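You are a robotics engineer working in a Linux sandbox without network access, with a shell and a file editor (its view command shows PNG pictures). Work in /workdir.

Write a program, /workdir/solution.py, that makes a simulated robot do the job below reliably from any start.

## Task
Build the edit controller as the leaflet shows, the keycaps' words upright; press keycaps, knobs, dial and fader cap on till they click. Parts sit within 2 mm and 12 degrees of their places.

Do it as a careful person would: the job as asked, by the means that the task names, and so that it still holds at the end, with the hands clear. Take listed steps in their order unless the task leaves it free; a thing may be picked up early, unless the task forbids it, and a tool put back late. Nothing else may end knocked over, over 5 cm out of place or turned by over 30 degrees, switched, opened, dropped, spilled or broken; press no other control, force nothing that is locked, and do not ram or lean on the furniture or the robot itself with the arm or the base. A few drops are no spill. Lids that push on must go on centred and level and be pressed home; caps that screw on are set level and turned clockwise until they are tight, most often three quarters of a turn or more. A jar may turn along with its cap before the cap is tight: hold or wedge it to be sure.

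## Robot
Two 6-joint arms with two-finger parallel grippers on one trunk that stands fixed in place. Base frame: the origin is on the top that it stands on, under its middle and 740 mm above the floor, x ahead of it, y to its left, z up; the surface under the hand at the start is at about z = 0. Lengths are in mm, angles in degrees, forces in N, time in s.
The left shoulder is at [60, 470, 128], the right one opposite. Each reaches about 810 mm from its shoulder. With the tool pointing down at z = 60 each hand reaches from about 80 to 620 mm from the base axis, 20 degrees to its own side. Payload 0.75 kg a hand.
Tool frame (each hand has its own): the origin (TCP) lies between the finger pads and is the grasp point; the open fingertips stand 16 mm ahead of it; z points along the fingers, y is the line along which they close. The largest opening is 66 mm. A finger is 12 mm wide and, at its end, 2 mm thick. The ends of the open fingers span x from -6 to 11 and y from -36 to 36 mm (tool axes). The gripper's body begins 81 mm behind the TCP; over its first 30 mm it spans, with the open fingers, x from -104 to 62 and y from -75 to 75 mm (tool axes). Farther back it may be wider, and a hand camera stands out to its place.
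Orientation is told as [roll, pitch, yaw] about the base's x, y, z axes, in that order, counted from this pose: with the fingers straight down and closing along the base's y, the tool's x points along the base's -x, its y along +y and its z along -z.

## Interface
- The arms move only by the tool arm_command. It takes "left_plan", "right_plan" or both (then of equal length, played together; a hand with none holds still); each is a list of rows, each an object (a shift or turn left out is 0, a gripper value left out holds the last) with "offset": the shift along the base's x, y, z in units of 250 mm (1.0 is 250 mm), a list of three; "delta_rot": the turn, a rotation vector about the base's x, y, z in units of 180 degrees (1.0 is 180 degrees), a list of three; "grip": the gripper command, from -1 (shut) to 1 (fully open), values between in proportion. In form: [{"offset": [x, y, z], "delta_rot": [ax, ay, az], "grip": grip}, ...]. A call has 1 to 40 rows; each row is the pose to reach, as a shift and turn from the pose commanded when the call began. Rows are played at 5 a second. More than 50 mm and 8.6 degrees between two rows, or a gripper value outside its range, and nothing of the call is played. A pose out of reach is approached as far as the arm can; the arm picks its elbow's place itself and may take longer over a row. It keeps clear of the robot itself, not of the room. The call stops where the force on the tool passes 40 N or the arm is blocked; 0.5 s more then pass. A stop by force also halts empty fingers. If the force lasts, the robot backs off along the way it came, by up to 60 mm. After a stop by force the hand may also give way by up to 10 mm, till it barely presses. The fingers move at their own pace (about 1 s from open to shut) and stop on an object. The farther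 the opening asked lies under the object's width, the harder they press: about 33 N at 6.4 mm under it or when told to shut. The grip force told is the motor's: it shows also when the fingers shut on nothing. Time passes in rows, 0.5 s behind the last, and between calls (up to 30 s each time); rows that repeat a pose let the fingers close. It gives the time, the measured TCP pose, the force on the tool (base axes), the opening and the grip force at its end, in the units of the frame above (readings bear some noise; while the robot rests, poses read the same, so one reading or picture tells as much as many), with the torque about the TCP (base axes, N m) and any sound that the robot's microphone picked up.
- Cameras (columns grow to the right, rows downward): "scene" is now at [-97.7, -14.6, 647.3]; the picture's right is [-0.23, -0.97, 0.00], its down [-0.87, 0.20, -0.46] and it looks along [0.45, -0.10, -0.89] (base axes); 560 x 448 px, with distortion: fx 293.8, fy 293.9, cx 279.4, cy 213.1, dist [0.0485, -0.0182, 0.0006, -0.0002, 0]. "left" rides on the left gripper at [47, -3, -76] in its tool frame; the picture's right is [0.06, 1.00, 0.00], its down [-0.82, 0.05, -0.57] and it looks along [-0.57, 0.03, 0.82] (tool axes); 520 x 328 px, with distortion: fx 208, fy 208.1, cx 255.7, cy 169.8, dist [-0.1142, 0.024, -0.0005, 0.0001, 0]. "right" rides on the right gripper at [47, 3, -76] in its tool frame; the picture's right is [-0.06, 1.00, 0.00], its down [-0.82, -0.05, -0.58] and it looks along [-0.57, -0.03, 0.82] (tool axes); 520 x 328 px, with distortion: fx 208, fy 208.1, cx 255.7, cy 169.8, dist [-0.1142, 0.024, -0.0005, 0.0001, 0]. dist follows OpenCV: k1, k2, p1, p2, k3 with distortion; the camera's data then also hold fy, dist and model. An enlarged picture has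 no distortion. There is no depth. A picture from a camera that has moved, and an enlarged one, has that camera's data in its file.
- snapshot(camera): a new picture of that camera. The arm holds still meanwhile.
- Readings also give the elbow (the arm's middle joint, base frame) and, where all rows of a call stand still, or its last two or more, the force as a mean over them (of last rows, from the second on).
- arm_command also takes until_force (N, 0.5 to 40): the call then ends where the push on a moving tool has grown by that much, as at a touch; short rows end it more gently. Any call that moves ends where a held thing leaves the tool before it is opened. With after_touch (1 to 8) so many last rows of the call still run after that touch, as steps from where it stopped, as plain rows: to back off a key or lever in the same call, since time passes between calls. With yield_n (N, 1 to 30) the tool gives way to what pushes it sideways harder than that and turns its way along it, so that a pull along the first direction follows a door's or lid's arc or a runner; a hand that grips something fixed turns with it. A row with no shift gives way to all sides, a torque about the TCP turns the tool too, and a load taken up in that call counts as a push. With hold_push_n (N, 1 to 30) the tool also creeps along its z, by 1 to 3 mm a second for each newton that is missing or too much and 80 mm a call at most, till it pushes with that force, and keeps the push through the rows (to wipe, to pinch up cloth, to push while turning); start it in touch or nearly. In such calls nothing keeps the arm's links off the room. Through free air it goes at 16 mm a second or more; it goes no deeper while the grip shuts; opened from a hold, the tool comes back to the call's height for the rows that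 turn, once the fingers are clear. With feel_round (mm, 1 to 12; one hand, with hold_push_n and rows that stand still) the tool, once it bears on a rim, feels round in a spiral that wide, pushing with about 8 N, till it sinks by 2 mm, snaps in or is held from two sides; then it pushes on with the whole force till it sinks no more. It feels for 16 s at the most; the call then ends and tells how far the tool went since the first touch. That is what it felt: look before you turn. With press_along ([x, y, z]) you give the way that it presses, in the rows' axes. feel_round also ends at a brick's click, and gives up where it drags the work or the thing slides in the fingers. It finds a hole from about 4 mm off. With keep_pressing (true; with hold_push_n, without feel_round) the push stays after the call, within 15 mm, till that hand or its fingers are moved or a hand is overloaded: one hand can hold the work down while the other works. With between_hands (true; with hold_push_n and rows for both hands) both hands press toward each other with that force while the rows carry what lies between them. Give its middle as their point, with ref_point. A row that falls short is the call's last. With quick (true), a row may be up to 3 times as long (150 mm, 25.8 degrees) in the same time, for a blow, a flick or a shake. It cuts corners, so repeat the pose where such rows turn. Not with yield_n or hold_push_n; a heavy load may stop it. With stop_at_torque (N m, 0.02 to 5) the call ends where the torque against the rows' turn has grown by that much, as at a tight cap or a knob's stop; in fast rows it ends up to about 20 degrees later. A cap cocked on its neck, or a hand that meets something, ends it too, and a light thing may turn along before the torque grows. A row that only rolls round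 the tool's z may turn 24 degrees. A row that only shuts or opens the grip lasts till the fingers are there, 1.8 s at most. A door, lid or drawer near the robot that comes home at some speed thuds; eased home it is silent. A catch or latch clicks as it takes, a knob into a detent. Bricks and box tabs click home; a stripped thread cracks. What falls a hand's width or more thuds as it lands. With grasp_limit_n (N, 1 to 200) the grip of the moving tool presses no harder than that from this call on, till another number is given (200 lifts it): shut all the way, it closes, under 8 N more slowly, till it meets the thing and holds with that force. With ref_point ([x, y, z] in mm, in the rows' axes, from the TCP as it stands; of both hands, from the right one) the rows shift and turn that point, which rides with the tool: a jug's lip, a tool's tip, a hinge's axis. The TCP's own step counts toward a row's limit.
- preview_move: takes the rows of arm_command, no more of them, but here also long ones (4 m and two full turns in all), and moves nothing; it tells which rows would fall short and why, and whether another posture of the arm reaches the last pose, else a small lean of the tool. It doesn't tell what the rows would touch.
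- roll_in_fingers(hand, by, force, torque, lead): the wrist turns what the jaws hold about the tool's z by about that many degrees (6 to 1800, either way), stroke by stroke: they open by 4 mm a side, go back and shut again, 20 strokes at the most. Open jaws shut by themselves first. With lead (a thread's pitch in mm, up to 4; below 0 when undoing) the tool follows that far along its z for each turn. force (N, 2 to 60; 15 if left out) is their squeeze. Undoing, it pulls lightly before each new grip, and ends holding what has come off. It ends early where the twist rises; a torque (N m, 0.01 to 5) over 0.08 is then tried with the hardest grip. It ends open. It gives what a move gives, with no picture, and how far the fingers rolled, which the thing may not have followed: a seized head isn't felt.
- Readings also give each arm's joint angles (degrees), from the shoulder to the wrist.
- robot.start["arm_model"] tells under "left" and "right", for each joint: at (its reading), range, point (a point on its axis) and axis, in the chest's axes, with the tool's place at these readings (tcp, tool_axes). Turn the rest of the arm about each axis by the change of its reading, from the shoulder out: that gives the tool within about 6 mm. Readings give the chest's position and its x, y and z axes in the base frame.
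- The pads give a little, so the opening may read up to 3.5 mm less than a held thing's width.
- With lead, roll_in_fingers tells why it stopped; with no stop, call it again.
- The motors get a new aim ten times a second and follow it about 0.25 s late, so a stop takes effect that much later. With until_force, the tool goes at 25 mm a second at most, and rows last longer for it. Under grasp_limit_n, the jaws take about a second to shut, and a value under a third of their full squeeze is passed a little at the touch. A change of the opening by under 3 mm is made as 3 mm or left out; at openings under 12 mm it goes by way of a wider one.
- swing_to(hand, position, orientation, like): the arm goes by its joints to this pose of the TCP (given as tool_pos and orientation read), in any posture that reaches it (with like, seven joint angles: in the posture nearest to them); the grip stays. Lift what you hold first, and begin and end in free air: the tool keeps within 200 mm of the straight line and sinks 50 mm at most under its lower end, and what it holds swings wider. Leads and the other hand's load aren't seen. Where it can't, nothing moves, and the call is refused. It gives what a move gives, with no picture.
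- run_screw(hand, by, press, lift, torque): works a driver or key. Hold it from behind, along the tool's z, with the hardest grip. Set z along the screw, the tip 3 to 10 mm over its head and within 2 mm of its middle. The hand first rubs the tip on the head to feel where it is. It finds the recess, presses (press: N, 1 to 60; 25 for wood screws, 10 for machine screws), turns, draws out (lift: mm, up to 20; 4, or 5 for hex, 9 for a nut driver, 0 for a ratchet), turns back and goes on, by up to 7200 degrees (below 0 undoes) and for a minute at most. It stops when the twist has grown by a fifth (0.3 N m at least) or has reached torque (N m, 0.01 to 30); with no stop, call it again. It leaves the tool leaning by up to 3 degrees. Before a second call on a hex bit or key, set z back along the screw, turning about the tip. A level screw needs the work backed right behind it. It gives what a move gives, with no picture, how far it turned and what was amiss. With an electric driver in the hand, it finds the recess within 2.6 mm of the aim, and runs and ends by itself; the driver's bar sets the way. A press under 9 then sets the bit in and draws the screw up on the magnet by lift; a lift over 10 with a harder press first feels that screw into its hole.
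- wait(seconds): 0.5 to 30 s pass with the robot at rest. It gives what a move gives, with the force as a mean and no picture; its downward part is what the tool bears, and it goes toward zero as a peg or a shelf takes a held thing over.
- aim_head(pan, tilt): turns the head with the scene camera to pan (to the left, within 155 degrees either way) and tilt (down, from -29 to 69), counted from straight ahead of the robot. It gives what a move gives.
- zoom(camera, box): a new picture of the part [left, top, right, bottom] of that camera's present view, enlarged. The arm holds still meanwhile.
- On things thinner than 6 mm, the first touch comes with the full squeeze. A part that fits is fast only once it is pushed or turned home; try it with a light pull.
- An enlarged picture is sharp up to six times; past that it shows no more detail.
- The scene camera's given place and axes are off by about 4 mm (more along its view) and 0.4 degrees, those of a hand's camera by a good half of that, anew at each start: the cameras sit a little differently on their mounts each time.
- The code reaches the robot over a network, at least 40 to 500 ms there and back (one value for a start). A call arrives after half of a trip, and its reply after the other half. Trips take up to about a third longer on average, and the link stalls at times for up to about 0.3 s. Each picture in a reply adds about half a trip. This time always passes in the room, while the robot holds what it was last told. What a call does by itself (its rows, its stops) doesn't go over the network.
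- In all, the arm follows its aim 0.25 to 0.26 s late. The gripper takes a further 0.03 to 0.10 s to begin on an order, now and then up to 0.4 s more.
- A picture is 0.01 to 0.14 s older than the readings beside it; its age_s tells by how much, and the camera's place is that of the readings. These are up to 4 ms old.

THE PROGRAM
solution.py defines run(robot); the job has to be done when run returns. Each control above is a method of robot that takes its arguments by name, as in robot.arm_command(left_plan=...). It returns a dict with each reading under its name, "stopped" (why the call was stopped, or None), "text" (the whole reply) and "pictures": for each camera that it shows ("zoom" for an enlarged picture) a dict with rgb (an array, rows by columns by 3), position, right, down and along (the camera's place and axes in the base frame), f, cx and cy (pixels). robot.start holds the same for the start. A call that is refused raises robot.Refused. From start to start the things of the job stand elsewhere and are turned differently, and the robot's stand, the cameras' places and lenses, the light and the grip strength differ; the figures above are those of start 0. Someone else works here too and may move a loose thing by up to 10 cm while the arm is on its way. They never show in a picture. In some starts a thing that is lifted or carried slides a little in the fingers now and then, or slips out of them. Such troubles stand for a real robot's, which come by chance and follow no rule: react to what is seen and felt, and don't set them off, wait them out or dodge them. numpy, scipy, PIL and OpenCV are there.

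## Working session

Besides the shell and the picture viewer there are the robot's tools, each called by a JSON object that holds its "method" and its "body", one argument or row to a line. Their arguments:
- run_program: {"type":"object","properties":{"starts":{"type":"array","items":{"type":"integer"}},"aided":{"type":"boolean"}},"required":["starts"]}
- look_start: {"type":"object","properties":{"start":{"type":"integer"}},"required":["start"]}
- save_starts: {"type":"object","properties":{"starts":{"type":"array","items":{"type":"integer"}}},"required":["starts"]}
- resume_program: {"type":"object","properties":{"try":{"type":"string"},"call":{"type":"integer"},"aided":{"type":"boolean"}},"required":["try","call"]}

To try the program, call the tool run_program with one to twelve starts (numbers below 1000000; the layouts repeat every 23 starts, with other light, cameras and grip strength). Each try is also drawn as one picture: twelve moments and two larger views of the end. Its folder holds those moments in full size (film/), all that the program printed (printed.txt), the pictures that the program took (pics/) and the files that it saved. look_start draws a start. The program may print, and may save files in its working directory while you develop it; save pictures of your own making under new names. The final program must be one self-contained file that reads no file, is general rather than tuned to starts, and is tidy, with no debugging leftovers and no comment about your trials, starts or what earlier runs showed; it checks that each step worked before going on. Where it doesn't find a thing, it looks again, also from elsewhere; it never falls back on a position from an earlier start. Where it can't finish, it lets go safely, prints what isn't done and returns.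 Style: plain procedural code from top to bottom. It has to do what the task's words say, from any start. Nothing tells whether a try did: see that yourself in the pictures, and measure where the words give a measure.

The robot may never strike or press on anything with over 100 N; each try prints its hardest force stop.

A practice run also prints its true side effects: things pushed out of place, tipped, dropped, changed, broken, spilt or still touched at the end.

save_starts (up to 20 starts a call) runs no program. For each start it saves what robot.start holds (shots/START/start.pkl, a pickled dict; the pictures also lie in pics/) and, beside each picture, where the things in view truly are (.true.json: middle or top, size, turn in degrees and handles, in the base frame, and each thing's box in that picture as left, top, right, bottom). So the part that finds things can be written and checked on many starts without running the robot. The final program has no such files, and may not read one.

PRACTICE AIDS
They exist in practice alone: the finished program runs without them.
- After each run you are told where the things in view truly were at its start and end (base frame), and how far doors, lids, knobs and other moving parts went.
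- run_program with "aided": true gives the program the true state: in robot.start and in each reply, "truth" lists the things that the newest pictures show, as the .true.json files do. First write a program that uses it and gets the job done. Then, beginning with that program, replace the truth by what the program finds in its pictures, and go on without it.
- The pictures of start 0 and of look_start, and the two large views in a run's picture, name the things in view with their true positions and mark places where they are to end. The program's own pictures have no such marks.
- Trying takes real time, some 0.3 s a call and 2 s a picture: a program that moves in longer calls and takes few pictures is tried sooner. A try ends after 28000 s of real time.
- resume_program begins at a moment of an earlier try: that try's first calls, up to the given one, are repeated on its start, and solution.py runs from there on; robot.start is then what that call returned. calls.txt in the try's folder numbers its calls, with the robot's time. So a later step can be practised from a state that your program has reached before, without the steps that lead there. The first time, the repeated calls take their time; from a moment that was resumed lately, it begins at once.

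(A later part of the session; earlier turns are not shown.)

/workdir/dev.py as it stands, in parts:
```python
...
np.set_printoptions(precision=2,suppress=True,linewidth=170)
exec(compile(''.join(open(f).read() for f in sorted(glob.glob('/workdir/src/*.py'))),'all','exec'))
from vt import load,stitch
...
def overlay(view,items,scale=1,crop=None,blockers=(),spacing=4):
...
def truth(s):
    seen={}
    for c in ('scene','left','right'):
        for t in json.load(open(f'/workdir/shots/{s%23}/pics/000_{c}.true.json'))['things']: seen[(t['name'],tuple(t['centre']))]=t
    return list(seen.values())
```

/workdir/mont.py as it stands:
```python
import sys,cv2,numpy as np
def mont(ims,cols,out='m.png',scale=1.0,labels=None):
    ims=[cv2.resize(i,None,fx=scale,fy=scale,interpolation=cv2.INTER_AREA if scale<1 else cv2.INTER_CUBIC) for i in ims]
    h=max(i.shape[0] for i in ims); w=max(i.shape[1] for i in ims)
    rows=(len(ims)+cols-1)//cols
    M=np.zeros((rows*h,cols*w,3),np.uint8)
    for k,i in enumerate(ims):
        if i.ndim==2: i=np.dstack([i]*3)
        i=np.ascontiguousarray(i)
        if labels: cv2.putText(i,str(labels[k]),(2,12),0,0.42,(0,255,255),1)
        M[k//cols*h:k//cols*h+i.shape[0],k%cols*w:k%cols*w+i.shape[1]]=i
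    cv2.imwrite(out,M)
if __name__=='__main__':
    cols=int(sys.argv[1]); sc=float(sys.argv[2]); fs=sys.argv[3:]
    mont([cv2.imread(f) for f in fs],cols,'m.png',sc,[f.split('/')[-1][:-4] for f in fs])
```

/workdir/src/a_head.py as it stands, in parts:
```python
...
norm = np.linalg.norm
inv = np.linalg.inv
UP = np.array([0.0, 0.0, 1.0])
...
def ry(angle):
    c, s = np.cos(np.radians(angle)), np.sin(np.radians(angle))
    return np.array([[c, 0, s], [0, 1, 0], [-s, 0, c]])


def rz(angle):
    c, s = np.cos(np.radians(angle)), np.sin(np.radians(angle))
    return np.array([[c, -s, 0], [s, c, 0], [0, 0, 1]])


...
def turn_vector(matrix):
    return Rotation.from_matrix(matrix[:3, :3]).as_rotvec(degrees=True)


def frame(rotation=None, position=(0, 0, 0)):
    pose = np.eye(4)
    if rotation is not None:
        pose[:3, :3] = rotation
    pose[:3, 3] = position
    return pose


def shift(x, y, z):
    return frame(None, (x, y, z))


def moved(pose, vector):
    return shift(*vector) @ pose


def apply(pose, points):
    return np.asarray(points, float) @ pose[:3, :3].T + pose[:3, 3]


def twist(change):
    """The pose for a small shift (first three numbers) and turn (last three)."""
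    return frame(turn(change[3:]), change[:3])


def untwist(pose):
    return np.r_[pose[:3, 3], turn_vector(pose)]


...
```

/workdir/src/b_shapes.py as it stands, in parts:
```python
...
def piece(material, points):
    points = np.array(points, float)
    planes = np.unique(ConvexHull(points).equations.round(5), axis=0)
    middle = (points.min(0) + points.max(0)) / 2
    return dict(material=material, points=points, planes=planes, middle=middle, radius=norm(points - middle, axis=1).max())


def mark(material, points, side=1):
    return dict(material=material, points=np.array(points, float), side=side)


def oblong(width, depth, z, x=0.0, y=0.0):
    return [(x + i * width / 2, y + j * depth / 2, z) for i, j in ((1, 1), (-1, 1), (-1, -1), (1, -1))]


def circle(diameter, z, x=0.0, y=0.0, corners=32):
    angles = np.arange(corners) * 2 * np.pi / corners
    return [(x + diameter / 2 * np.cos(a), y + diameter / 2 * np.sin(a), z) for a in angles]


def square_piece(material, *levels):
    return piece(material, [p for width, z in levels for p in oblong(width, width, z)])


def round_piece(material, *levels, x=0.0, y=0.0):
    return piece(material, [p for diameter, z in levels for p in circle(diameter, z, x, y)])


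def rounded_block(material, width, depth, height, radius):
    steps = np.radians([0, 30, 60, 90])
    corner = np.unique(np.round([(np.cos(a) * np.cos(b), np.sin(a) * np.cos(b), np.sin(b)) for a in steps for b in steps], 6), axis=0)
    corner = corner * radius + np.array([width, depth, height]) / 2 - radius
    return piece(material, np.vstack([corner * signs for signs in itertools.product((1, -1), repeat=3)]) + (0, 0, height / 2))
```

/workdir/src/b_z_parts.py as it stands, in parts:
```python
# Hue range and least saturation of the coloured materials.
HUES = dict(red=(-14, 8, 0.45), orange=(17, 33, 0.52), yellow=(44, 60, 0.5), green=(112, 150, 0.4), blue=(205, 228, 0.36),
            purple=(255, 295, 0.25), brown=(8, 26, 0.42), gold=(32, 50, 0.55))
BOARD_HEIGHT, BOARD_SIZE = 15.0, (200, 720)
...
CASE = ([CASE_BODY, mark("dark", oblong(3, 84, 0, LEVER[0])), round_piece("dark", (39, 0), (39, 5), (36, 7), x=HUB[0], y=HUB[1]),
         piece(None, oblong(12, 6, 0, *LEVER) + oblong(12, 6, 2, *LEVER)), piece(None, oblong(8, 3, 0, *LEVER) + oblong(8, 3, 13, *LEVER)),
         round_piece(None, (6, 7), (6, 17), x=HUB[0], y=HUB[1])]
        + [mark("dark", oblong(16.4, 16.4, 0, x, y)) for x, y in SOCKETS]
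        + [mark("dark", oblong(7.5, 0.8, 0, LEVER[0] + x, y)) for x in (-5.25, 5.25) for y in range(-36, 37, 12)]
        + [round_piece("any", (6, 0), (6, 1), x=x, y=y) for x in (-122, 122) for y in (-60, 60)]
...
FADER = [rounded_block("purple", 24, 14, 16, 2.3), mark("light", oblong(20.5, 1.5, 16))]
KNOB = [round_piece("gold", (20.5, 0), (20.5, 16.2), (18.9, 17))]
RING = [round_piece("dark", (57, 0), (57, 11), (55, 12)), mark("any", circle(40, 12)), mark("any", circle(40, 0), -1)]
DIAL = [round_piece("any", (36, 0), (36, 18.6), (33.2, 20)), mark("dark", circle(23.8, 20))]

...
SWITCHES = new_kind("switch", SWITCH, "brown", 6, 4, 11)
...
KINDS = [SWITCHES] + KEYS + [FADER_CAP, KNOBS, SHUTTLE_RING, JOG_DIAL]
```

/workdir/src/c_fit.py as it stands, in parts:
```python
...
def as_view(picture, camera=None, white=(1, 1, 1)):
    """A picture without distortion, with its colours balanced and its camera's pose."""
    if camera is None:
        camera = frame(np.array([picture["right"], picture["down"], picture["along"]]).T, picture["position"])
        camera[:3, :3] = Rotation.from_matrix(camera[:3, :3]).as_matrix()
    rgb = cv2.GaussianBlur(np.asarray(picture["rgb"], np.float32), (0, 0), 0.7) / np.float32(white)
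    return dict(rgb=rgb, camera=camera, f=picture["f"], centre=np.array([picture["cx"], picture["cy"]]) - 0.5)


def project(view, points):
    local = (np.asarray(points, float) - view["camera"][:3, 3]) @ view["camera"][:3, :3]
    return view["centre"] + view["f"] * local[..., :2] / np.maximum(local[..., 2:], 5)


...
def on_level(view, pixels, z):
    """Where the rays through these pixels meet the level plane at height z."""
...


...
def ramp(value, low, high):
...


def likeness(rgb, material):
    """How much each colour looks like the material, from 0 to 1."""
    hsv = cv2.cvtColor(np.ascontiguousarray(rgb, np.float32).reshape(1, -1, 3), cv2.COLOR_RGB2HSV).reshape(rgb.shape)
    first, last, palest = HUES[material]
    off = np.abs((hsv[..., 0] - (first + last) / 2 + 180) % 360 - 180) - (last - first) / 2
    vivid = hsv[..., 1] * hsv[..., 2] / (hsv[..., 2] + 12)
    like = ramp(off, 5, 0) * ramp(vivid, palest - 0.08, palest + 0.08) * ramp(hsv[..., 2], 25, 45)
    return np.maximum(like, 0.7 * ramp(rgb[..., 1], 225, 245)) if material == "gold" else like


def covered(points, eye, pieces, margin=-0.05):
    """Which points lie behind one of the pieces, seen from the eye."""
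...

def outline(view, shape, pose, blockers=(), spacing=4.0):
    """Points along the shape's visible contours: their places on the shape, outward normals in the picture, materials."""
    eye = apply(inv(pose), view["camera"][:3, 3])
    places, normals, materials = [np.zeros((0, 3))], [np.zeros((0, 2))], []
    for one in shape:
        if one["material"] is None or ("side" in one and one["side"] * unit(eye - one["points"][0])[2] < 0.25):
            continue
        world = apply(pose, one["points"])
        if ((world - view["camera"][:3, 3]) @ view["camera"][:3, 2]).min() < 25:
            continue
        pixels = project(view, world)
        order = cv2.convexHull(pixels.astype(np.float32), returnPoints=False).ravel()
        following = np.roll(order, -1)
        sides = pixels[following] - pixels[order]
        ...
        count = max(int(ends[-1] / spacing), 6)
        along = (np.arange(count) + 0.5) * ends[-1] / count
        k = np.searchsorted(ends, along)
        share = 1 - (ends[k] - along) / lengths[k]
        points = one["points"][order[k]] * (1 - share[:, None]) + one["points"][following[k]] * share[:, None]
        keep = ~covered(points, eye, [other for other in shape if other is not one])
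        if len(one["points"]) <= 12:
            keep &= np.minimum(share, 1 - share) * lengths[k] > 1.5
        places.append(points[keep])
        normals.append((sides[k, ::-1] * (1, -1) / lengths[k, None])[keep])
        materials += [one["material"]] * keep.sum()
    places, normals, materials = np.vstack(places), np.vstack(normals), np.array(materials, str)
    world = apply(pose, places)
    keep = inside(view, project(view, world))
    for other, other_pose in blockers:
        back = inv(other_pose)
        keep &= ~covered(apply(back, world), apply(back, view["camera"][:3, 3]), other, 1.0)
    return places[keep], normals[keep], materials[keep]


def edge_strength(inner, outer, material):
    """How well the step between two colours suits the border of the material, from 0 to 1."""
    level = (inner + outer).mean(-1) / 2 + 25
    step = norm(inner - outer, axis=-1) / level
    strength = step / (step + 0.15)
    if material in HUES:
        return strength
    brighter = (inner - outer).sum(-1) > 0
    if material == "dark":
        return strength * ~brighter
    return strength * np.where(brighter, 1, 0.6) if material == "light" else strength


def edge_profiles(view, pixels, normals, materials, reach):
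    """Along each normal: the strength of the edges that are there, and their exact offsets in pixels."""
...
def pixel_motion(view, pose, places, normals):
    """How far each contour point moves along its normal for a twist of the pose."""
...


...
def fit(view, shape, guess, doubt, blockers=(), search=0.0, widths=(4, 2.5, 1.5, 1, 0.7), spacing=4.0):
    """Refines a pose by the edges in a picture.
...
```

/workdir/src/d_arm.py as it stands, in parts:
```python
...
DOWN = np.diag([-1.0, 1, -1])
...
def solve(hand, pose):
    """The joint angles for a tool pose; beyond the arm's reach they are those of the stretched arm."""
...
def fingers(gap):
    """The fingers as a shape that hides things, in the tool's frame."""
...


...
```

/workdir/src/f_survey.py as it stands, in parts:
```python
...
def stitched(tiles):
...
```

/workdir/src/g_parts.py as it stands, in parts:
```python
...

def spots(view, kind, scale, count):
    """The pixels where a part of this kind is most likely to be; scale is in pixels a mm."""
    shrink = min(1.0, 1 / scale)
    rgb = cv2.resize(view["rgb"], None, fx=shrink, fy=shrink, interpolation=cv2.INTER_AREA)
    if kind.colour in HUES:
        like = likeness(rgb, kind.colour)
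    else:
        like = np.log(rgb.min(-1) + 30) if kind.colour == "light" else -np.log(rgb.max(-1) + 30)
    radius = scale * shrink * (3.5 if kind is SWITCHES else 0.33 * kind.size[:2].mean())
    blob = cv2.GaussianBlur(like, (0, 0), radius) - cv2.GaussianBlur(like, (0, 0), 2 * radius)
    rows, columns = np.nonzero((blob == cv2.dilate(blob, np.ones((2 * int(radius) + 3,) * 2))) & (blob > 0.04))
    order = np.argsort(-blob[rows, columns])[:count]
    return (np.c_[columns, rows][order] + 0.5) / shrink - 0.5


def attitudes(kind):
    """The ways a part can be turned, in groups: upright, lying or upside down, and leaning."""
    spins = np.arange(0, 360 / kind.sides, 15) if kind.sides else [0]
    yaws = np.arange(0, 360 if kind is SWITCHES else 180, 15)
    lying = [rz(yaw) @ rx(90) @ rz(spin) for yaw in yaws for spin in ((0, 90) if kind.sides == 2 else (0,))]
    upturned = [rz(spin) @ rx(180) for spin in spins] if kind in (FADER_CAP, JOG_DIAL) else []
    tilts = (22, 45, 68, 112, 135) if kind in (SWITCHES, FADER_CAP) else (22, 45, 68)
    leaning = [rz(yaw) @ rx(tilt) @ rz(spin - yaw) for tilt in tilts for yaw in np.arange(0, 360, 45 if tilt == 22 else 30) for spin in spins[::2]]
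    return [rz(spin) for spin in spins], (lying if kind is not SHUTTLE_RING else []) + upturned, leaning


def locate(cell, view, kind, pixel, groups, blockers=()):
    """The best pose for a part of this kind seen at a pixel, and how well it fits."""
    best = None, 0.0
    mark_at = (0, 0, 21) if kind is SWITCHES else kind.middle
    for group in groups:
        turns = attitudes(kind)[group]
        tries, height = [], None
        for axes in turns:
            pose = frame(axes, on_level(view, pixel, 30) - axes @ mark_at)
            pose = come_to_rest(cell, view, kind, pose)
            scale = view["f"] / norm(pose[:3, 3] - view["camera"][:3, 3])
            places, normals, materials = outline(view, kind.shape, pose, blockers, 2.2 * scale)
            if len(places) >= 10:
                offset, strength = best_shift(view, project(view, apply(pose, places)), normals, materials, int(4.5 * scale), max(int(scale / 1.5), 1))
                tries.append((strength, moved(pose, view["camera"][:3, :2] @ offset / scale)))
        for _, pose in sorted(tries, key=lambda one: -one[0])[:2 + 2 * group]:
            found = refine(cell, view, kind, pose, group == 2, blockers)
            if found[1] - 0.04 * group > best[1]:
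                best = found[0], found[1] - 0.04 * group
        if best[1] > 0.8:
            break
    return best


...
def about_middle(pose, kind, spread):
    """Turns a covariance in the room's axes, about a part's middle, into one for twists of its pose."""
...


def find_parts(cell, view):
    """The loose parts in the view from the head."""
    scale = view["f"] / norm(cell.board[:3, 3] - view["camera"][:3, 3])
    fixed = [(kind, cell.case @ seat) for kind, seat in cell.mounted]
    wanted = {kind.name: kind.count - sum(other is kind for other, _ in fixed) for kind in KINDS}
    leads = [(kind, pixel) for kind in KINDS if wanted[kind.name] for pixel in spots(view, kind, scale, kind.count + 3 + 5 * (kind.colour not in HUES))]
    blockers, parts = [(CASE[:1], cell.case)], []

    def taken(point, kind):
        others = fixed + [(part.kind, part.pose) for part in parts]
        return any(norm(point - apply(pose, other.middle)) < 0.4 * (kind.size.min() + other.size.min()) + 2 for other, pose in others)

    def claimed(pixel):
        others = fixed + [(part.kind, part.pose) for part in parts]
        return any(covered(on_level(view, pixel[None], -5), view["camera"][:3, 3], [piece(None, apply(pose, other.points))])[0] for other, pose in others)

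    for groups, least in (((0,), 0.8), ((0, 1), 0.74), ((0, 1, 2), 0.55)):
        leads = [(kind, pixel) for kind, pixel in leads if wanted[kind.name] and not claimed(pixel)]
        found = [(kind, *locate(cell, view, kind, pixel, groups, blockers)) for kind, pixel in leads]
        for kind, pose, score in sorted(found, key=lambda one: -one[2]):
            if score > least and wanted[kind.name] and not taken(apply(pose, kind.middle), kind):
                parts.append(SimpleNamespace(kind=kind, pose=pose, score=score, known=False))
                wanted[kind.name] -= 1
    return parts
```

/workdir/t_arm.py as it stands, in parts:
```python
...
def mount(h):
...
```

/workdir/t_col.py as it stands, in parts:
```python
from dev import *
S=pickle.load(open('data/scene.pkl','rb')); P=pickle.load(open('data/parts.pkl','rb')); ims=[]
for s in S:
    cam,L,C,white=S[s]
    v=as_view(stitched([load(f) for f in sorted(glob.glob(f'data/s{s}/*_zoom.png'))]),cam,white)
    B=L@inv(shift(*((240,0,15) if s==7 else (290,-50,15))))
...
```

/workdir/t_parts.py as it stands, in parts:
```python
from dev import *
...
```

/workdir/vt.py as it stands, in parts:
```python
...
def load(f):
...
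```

View /workdir/m.png

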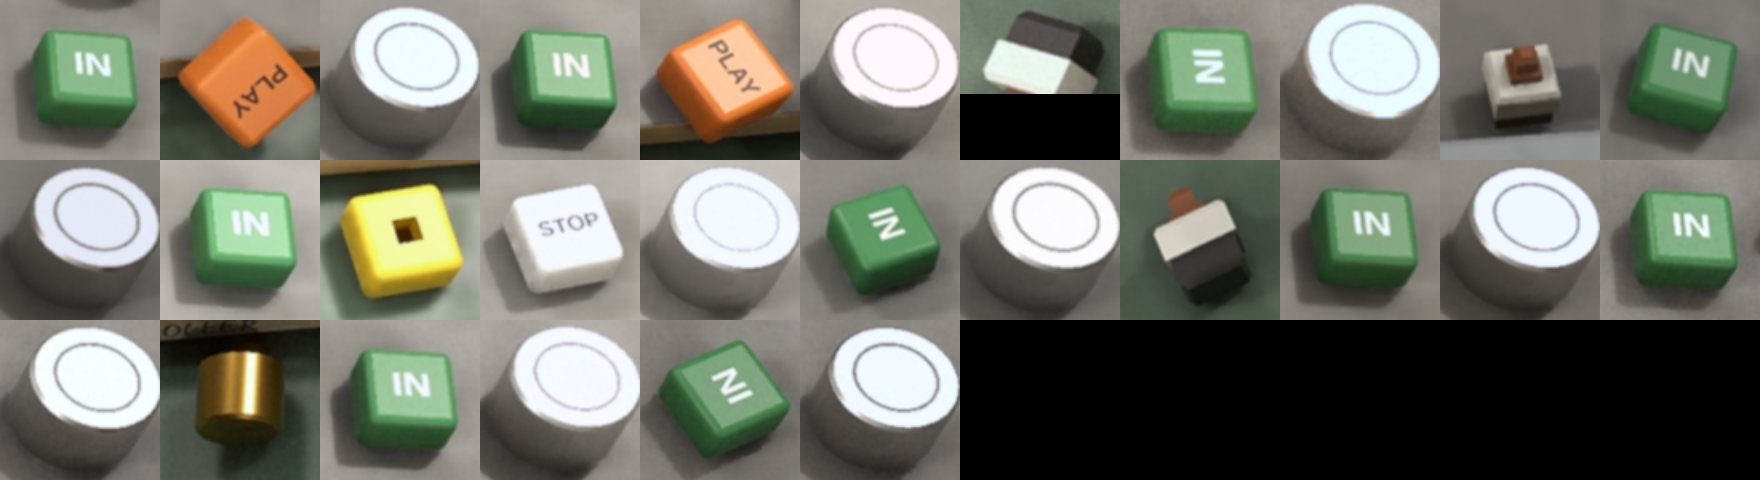

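```bash
cd /workdir; python3 - <<'E'
import re
s=open('src/c_fit.py').read()
s=s.replace('''    rgb = cv2.GaussianBlur(np.asarray(picture["rgb"], np.float32), (0, 0), 0.7) / np.float32(white)
''','''    rgb = np.minimum(cv2.GaussianBlur(np.asarray(picture["rgb"], np.float32), (0, 0), 0.7) / np.float32(white), np.float32(255 / max(white)))
''')
s=s.replace("vivid = hsv[..., 1] * hsv[..., 2] / (hsv[..., 2] + 12)","vivid = hsv[..., 1] * hsv[..., 2] / (np.minimum(hsv[..., 2], 130) + 10)")
s=s.replace("ramp(hsv[..., 2], 25, 45)","ramp(hsv[..., 2], 18, 34)")
s=s.replace("0.7 * ramp(rgb[..., 1], 225, 245))","0.8 * ramp(rgb[..., 1], 215, 235))")
open('src/c_fit.py','w').write(s)
s=open('src/b_z_parts.py').read()
s=re.sub(r"HUES = dict\(.*?\)\)\n",'''HUES = dict(red=(-14, 10, 0.45), orange=(17, 33, 0.55), yellow=(44, 64, 0.5), green=(112, 145, 0.33), blue=(205, 230, 0.36),
            purple=(255, 295, 0.25), brown=(8, 26, 0.38), gold=(32, 58, 0.48))
''',s,flags=re.S,count=1)
s=s.replace("# Hue range and least saturation","# Hue range and least vividness")
s=s.replace('''KNOB = [round_piece("gold", (20.5, 0), (20.5, 16.2), (18.9, 17))]''','''KNOB = [round_piece("gold", (20.5, 0), (20.5, 16.2), (18.9, 17)), mark("any", circle(19.4, 17))]''')
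s=s.replace('''mark("dark", circle(23.8, 20))]''','''mark("any", circle(34.4, 20)), mark("dark", circle(24.8, 20)),
        mark("light", circle(22.8, 20))]''')
open('src/b_z_parts.py','w').write(s)
s=open('src/g_parts.py').read()
a=s.index("def spots"); b=s.index("def attitudes")
s=s[:a]+'''def leads(view, kind, scale):
    """Where a part of this kind may be: pixels, each with the point of the part that would show there. scale is in pixels a mm."""
    shrink = min(1.0, 1 / scale)
    rgb = cv2.resize(view["rgb"], None, fx=shrink, fy=shrink, interpolation=cv2.INTER_AREA)
    signs = [("brown", 3.5, 21), ("light", 5, 13)] if kind is SWITCHES else [(kind.colour, kind.size[:2].mean() / 3, kind.size[2] * 0.65)]
    found = []
    for colour, radius, height in signs:
        if colour in HUES:
            like = likeness(rgb, colour)
        else:
            like = np.log(rgb.min(-1) + 30) if colour == "light" else -np.log(rgb.max(-1) + 30)
        radius *= scale * shrink
        blob = cv2.GaussianBlur(like, (0, 0), radius) - cv2.GaussianBlur(like, (0, 0), 2 * radius)
        rows, columns = np.nonzero((blob == cv2.dilate(blob, np.ones((2 * int(radius) + 3,) * 2))) & (blob > 0.04))
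        order = np.argsort(-blob[rows, columns])[:kind.count + (4 if colour in HUES else 14)]
        found += [((np.array([columns[k], rows[k]]) + 0.5) / shrink - 0.5, height * UP) for k in order]
    return found


'''+s[b:]
s=s.replace('''def locate(cell, view, kind, pixel, groups, blockers=()):
    """The best pose for a part of this kind seen at a pixel, and how well it fits."""
    best = None, 0.0
    mark_at = (0, 0, 21) if kind is SWITCHES else kind.middle
''','''def locate(cell, view, kind, pixel, point, groups, blockers=()):
    """The best pose for a part of this kind, of which this point shows at this pixel, and how well it fits."""
    best = None, 0.0
''').replace("axes @ mark_at","axes @ point").replace("int(4.5 * scale)","int((2.5 + kind.size.max() / 8) * scale)")
s=s.replace('''        turns = attitudes(kind)[group]
        tries, height = [], None
        for axes in turns:''','''        tries = []
        for axes in attitudes(kind)[group]:''')
a=s.index("def find_parts")
s=s[:a]+'''def find_parts(cell, view):
    """The loose parts in the view from the head."""
    eye = view["camera"][:3, 3]
    scale = view["f"] / norm(cell.board[:3, 3] - eye)
    placed = [(kind, cell.case @ seat) for kind, seat in cell.mounted]
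    wanted = {kind.name: kind.count - sum(other is kind for other, _ in placed) for kind in KINDS}
    open_leads = [(kind, pixel, point, (None, 0.0)) for kind in KINDS if wanted[kind.name] for pixel, point in leads(view, kind, scale)]
    parts = []
    for group, least in ((0, 0.78), (1, 0.7), (2, 0.55)):
        hulls = [piece(None, apply(pose, kind.points)) for kind, pose in placed]
        tried = []
        for kind, pixel, point, best in open_leads:
            place = on_level(view, pixel[None], 0)
            behind = apply(inv(cell.board), place[0])[0] > BOARD_SIZE[0] / 2 + 35
            if wanted[kind.name] and not covered(place, eye, hulls)[0] and not (behind and group):
                pose, score = locate(cell, view, kind, pixel, point, (group,), [(CASE[:1], cell.case)])
                tried.append((kind, pixel, point, max(best, (pose, score - 0.1 * behind), key=lambda r: r[1])))
        open_leads = sorted(tried, key=lambda lead: -lead[3][1])
        for kind, _, _, (pose, score) in open_leads:
            if score > least and wanted[kind.name] and all(norm(apply(pose, kind.middle) - apply(there, other.middle))
                                                           > 0.4 * (kind.size.min() + other.size.min()) + 2 for other, there in placed):
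                parts.append(SimpleNamespace(kind=kind, pose=pose, score=score, known=False))
                placed.append((kind, pose))
                wanted[kind.name] -= 1
    return parts


'''
open('src/g_parts.py','w').write(s)
E
python3 t_parts.py
```

```text
0 16 19 s swit:0.91 swit:0.88 swit:0.87 swit:0.82 swit:0.81 swit:0.72/90 IN k:0.92 MARK:0.99 OUT :0.99 BACK:0.90/90 STOP:0.98 PLAY:0.90/38 fade:0.97 knob:0.83 knob:0.88/90 shut:0.82
3 17 19 s swit:0.92 swit:0.86 swit:0.85 swit:0.77 swit:0.74 swit:0.72/90 IN k:0.83 MARK:0.94/90 OUT :0.99 BACK:0.97 STOP:0.93 PLAY:0.97 fade:0.96 knob:0.84 knob:0.80 shut:0.83 jog :0.59/83
7 17 16 s swit:0.92 swit:0.91 swit:0.90 swit:0.86 swit:0.85 swit:0.71/90 IN k:0.86 MARK:0.98 OUT :0.98 BACK:0.99 STOP:0.97 PLAY:0.94/90 fade:0.95 knob:0.80 knob:0.78 shut:0.81 jog :0.66
8 17 10 s swit:0.90 swit:0.84 swit:0.82 swit:0.81 swit:0.79 swit:0.76 IN k:0.82 MARK:0.99 OUT :0.99 BACK:0.92/90 STOP:0.99 PLAY:0.89 fade:0.93 knob:0.88 knob:0.86 shut:0.83 jog :0.77
10 16 43 s swit:0.91 swit:0.87 swit:0.80 swit:0.78 swit:0.73/90 swit:0.67/90 IN k:0.90 MARK:0.98 OUT :0.99 BACK:0.98 STOP:0.93 PLAY:0.91 fade:0.95 knob:0.86 knob:0.77 shut:0.82
14 16 21 s swit:0.89 swit:0.89 swit:0.88 swit:0.87 swit:0.76 swit:0.74/90 IN k:0.90 MARK:0.98 OUT :0.98 BACK:0.99 STOP:0.93 PLAY:0.98 fade:0.91 knob:0.81 knob:0.78 shut:0.82
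15 17 30 s swit:0.91 swit:0.90 swit:0.87 swit:0.83 swit:0.80/90 swit:0.61/90 IN k:0.86 MARK:0.96 OUT :0.99 BACK:0.79/90 STOP:0.98 PLAY:0.93 fade:0.88 knob:0.85 knob:0.83 shut:0.83 jog :0.76
16 17 15 s swit:0.94 swit:0.92 swit:0.89 swit:0.88 swit:0.85 swit:0.83 IN k:0.86 MARK:0.97 OUT :0.99 BACK:0.98 STOP:0.98 PLAY:0.96 fade:0.86 knob:0.84 knob:0.75/90 shut:0.82 jog :0.56/82
18 16 37 s swit:0.92 swit:0.89 swit:0.84 swit:0.77 swit:0.75 swit:0.61/90 IN k:0.86 MARK:0.93 OUT :0.99 BACK:0.92/90 STOP:0.95 PLAY:0.95 fade:0.91 knob:0.85 knob:0.70 shut:0.82
21 17 7 s swit:0.94 swit:0.93 swit:0.91 swit:0.89 swit:0.87 swit:0.85 IN k:0.92 MARK:0.95/90 OUT :0.97 BACK:0.94/90 STOP:0.98 PLAY:0.99 fade:0.96 knob:0.83 knob:0.83 shut:0.82 jog :0.77
```

View /workdir/m.png

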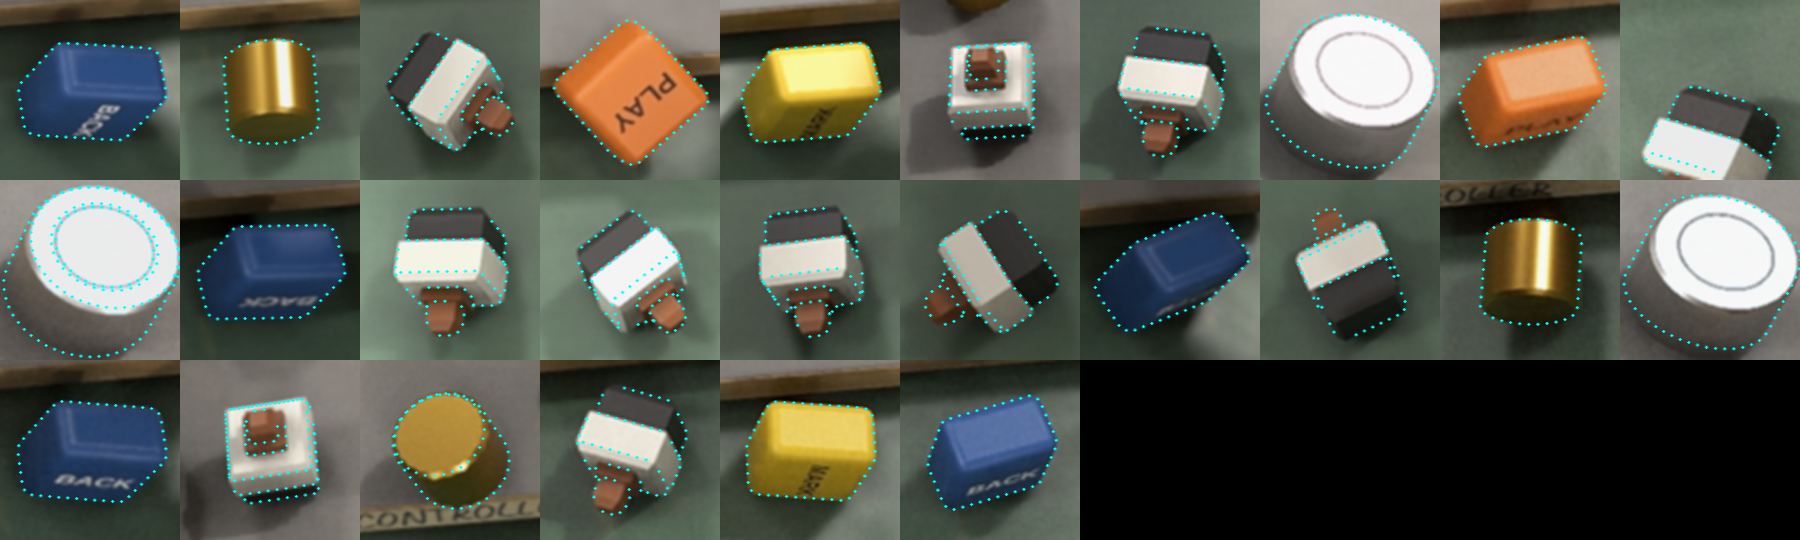

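```bash
cd /workdir; cat > bundle.py <<'E'
from dev import *
import inspect
_src=''.join(open(f).read() for f in sorted(glob.glob('/workdir/src/*.py')))
_o=_src[_src.index('def outline('):_src.index('def edge_strength')]
_o=_o.replace('def outline(','def outline_ix(').replace('    for one in shape:\n        if one["material"] is None','    ix=[np.zeros((0,3))];base=0\n    for one in shape:\n        base+=len(one["points"])\n        if one["material"] is None')
_o=_o.replace('        places.append(points[keep])','        places.append(points[keep]); b=base-len(one["points"]); ix.append(np.c_[b+order[k],b+following[k],share][keep])').replace('materials[keep]\n','materials[keep],np.vstack(ix)[keep]\n')
exec(_o)
def allpts(sh): return np.vstack([o['points'] for o in sh])
def bundle(mk,d0,sd,obs,widths=(3,2,1.5,1,1,.8,.8),spacing=3,names=None):
    """obs: list of dict(view,pose,doubt,blockers)"""
    d0=np.array(d0,float); d=d0.copy(); sd=np.array(sd,float)+1e-4
    for o in obs: o['guess']=o['pose'].copy()
    for w in widths:
        sh=mk(d); P0=allpts(sh); dP=np.array([(allpts(mk(d+.01*e))-P0)/.01 for e in np.eye(len(d))])
        H=np.diag(1/sd**2); g=(d0-d)/sd**2; keep=[]
        for o in obs:
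            v=o['view']; pl,no,ma,ix=outline_ix(v,sh,o['pose'],o.get('blockers',()),spacing)
            if len(pl)<10: keep.append(None); o['score']=0; continue
            px=project(v,apply(o['pose'],pl)); st,ex=edge_profiles(v,px,no,ma,int(2.5*w+2))
            vo=st**2*np.exp(-.5*(ex/w)**2); k=np.arange(len(vo)),vo.argmax(1); wt=vo[k]/(vo.sum(1)+.08)/(.3+.5*w*w)*o.get('w',1)
            o['score']=float((ramp(st,.1,.45)*np.exp(-.5*(ex/max(w,1))**2)).max(1).mean())
            M=pixel_motion(v,o['pose'],pl,no); a,b,s=ix[:,0].astype(int),ix[:,1].astype(int),ix[:,2:]
            D=((dP[:,a]*(1-s)+dP[:,b]*s)*M[:,:3]).sum(-1).T
            tr=inv(np.diag(np.square(o['doubt'])) if np.ndim(o['doubt'])==1 else o['doubt'])
            A=tr+M.T@(M*wt[:,None]); B=M.T@(D*wt[:,None]); ga=M.T@(wt*ex[k])-tr@untwist(inv(o['guess'])@o['pose'])
            H+=D.T@(D*wt[:,None])-B.T@np.linalg.solve(A,B); g+=D.T@(wt*ex[k])-B.T@np.linalg.solve(A,ga); keep.append((A,B,ga))
        st=np.linalg.solve(H,g); d+=st
        for o,k in zip(obs,keep):
            if k: o['pose']=o['pose']@twist(np.linalg.solve(k[0],k[2]-k[1]@st))
    e=np.sqrt(np.diag(inv(H)))
    print(' '.join(f"{n}={x:.2f}({y:.2f})" for n,x,y in zip(names.split() if names else range(len(d)),d,e)),'| scores',np.round(np.percentile([o['score'] for o in obs],[0,25,50,75,100]),2),len(obs))
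    return d
def scene_views():
    S=pickle.load(open('data/scene.pkl','rb'))
    for s in S:
        cam,L,C,white=S[s]
        yield s,as_view(stitched([load(f) for f in sorted(glob.glob(f'data/s{s}/*_zoom.png'))]),cam,white),L,C
E
cat > t_bundle.py <<'E'
from bundle import *
P=pickle.load(open('data/parts.pkl','rb')); V=list(scene_views())
def scene_obs(kinds):
    return [dict(view=v,pose=p,doubt=about_middle(p,KINDS[k],np.diag(np.square([3,3,.3,.2,.2,8])))) for s,v,L,C in V for k,p in P[s] if KINDS[k] in kinds and (p[2,2]>.99 or abs(p[2,2])<.05)]
def close(n,T,sh,white=(1.07,1,.93),free=(15,15,15,1.5,1.5,6)):
    v=as_view(load(f'data/close0/{n}_zoom'),white=white); best=None
    for dz in (-8,-4,0,4,8):
      for yaw in (-10,0,10):
        G=moved(T,v['camera'][:3,2]*dz); c=apply(G,[0,0,10]); G=shift(*c)@frame(rz(yaw))@shift(*-c)@G
        r=fit(v,sh,G,[15,15,15,4,4,6],search=28,widths=(12,8,5,3,2,1.5,1),spacing=6)
        if best is None or r[1]>best[1]: best=r
    return dict(view=v,pose=best[0],doubt=[9,9,9,2,2,9],w=.5)
U=lambda x,y,yaw:frame(rz(yaw),(x,y,15))
def Ly(c,R,h): return frame(R,np.array(c)-R@[0,0,h])
ims=[]
def show(mk,d,obs,n=2):
    for o in obs[-n:]: ims.append(overlay(o['view'],[(mk(d),o['pose'])],1.1,320,o.get('blockers',()),spacing=6))
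def sw(d): return [square_piece('dark',(d[0]-2*d[1],0),(d[0],d[2]),(d[0],8)),square_piece('light',(18,8),(18,d[3])),square_piece('light',(18,d[3]),(d[4],d[5])),square_piece('brown',(d[6],d[5]),(d[6],d[7])),square_piece('brown',(d[8],d[7]),(d[8],d[9])),square_piece('brown',(d[8],d[9]),(d[10],d[11]))]
d=[16.2,1.4,2,15.2,15.8,17,8.6,19.7,6,23.8,3.8,25.7]
obs=scene_obs([SWITCHES])+[close(n,T,sw(d)) for n,T in (('049',Ly([150,149,9],rz(236)@ry(90),13)),('053',Ly([150,149,9],rz(236)@ry(90),13)),('062',U(250,218,-79)),('071',U(278,152,41)))]
from t_arm import mount
for n in ('030','065','078','096'):
    v=as_view(load(f'data/hand1/{n}_zoom'),mount('left'),(1.05,1,.94)); b=[(fingers(16.8),np.eye(4))]
    r=max((fit(v,sw(d),frame(DOWN@ry(a),(4,0,z)),[3,3,3,1,2,1],b,8,(5,3,2,1.5,1),6) for z in (22,24,26,28,30) for a in (-3,0,3)),key=lambda r:r[1])
    obs.append(dict(view=v,pose=r[0],doubt=[9,9,9,2,2,2],blockers=b))
d=bundle(sw,d,[1]*12,obs,names='base cw ch z1 top z2 collar z3 stem z4 tip z5'); show(sw,d,obs,8)
for o in obs[-4:]: print(o['score'],o['pose'][:3,3],turn_vector(DOWN@o['pose'][:3,:3]))
def dl(d): return [round_piece('any',(d[0],0),(d[0],20-d[1]),(d[2],20)),mark('any',circle(d[2],20)),mark('dark',circle(d[3],20)),mark('light',circle(d[4],20))]
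d=[36,1.4,33.2,24.8,22.8]; obs=[]
for s,v,L,C in V:
    t=[t for t in truth(s) if t['name']=='jog dial'][0]; T=L@inv(shift(*((240,0,15) if s==7 else (290,-50,15))))@U(*t['centre'][:2],0)
    T=fit(v,dl(d),T,[3,3,.3,.2,.2,1],search=3)[0]; obs.append(dict(view=v,pose=T,doubt=[3,3,.5,.2,.2,1]))
obs.append(close('030',U(342,-340,0),dl(d))); d=bundle(dl,d,[1]*5,obs,names='d ch top out in'); show(dl,d,obs)
def kn(d): return [round_piece('gold',(d[0],0),(d[0],d[3]-d[1]),(d[2],d[3])),mark('any',circle(d[2],d[3]))]
d=[20.5,.8,19,17]; obs=scene_obs([KNOBS])+[close(n,U(333,194,0),kn(d)) for n in('065','070')]; d=bundle(kn,d,[1]*4,obs,names='d ch top h'); show(kn,d,obs)
def rg(d): return [round_piece('dark',(d[0],0),(d[0],d[3]-d[1]),(d[2],d[3])),mark('any',circle(d[4],d[3]))]
d=[57,1,55,12,40]; obs=scene_obs([SHUTTLE_RING])+[close('029',U(350,-250,0),rg(d))]; d=bundle(rg,d,[1]*5,obs,names='d ch top h in'); show(rg,d,obs,1)
def fd(d): return [rounded_block('purple',*d[:4]),mark('light',oblong(d[4],d[5],d[2]))]
d=[24,14,16,2.3,20.5,1.5]; obs=scene_obs([FADER_CAP])+[close(n,U(307,239,3),fd(d)) for n in('063','069')]; d=bundle(fd,d,[1]*6,obs,names='w d h r l t'); show(fd,d,obs)
for k in KEYS:
    kc=lambda d:[rounded_block(k.colour,d[0],d[0],d[1],d[2])]
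    bundle(kc,[24,14,2.6],[1]*3,scene_obs([k]),names='w h r')
mont(ims,5)
E
python3 t_bundle.py
```

```text
base=16.07(0.02) cw=1.14(0.05) ch=1.80(0.03) z1=15.48(0.02) top=15.23(0.07) z2=17.18(0.02) collar=9.08(0.02) z3=18.55(0.04) stem=6.12(0.01) z4=23.94(0.03) tip=3.42(0.11) z5=26.00(0.06) | scores [0.62 0.77 0.82 0.87 0.92] 68
0.7358809699788461 [ 8.37 -0.41 28.11] [0.3  0.17 0.46]
0.7412325629558426 [ 7.   -0.26 27.55] [0.86 0.15 0.44]
0.7102195270697332 [ 6.93 -0.26 27.38] [ 1.   -0.49  0.28]
0.8116338939766575 [ 4.73 -0.31 22.81] [ 0.78 -2.17  0.31]
d=35.94(0.04) ch=5.36(0.42) top=34.32(0.03) out=24.04(0.03) in=21.79(0.03) | scores [0.79 0.88 0.91 0.91 0.92] 11
d=20.47(0.03) ch=1.75(0.09) top=18.85(0.03) h=17.14(0.05) | scores [0.43 0.88 0.9  0.92 0.96] 22
d=57.77(0.05) ch=1.24(0.05) top=55.35(0.19) h=10.70(0.05) in=40.00(0.03) | scores [0.66 0.88 0.88 0.89 0.89] 11
w=23.87(0.06) d=13.93(0.05) h=16.29(0.08) r=2.50(0.07) l=20.34(0.13) t=1.48(0.02) | scores [0.74 0.89 0.93 0.97 0.98] 12
w=24.06(0.10) h=14.40(0.15) r=2.66(0.17) | scores [0.84 0.87 0.89 0.91 0.94] 10
w=24.14(0.09) h=14.33(0.11) r=2.82(0.14) | scores [0.96 0.97 0.99 0.99 1.  ] 10
w=23.98(0.07) h=14.17(0.13) r=2.55(0.12) | scores [0.97 0.99 0.99 0.99 1.  ] 10
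w=23.99(0.09) h=14.06(0.10) r=2.54(0.14) | scores [0.84 0.95 0.98 0.98 0.99] 10
w=24.12(0.10) h=14.31(0.14) r=2.71(0.15) | scores [0.92 0.97 0.99 0.99 1.  ] 10
w=24.05(0.08) h=14.22(0.11) r=2.60(0.14) | scores [0.93 0.98 0.98 0.98 0.99] 9
```

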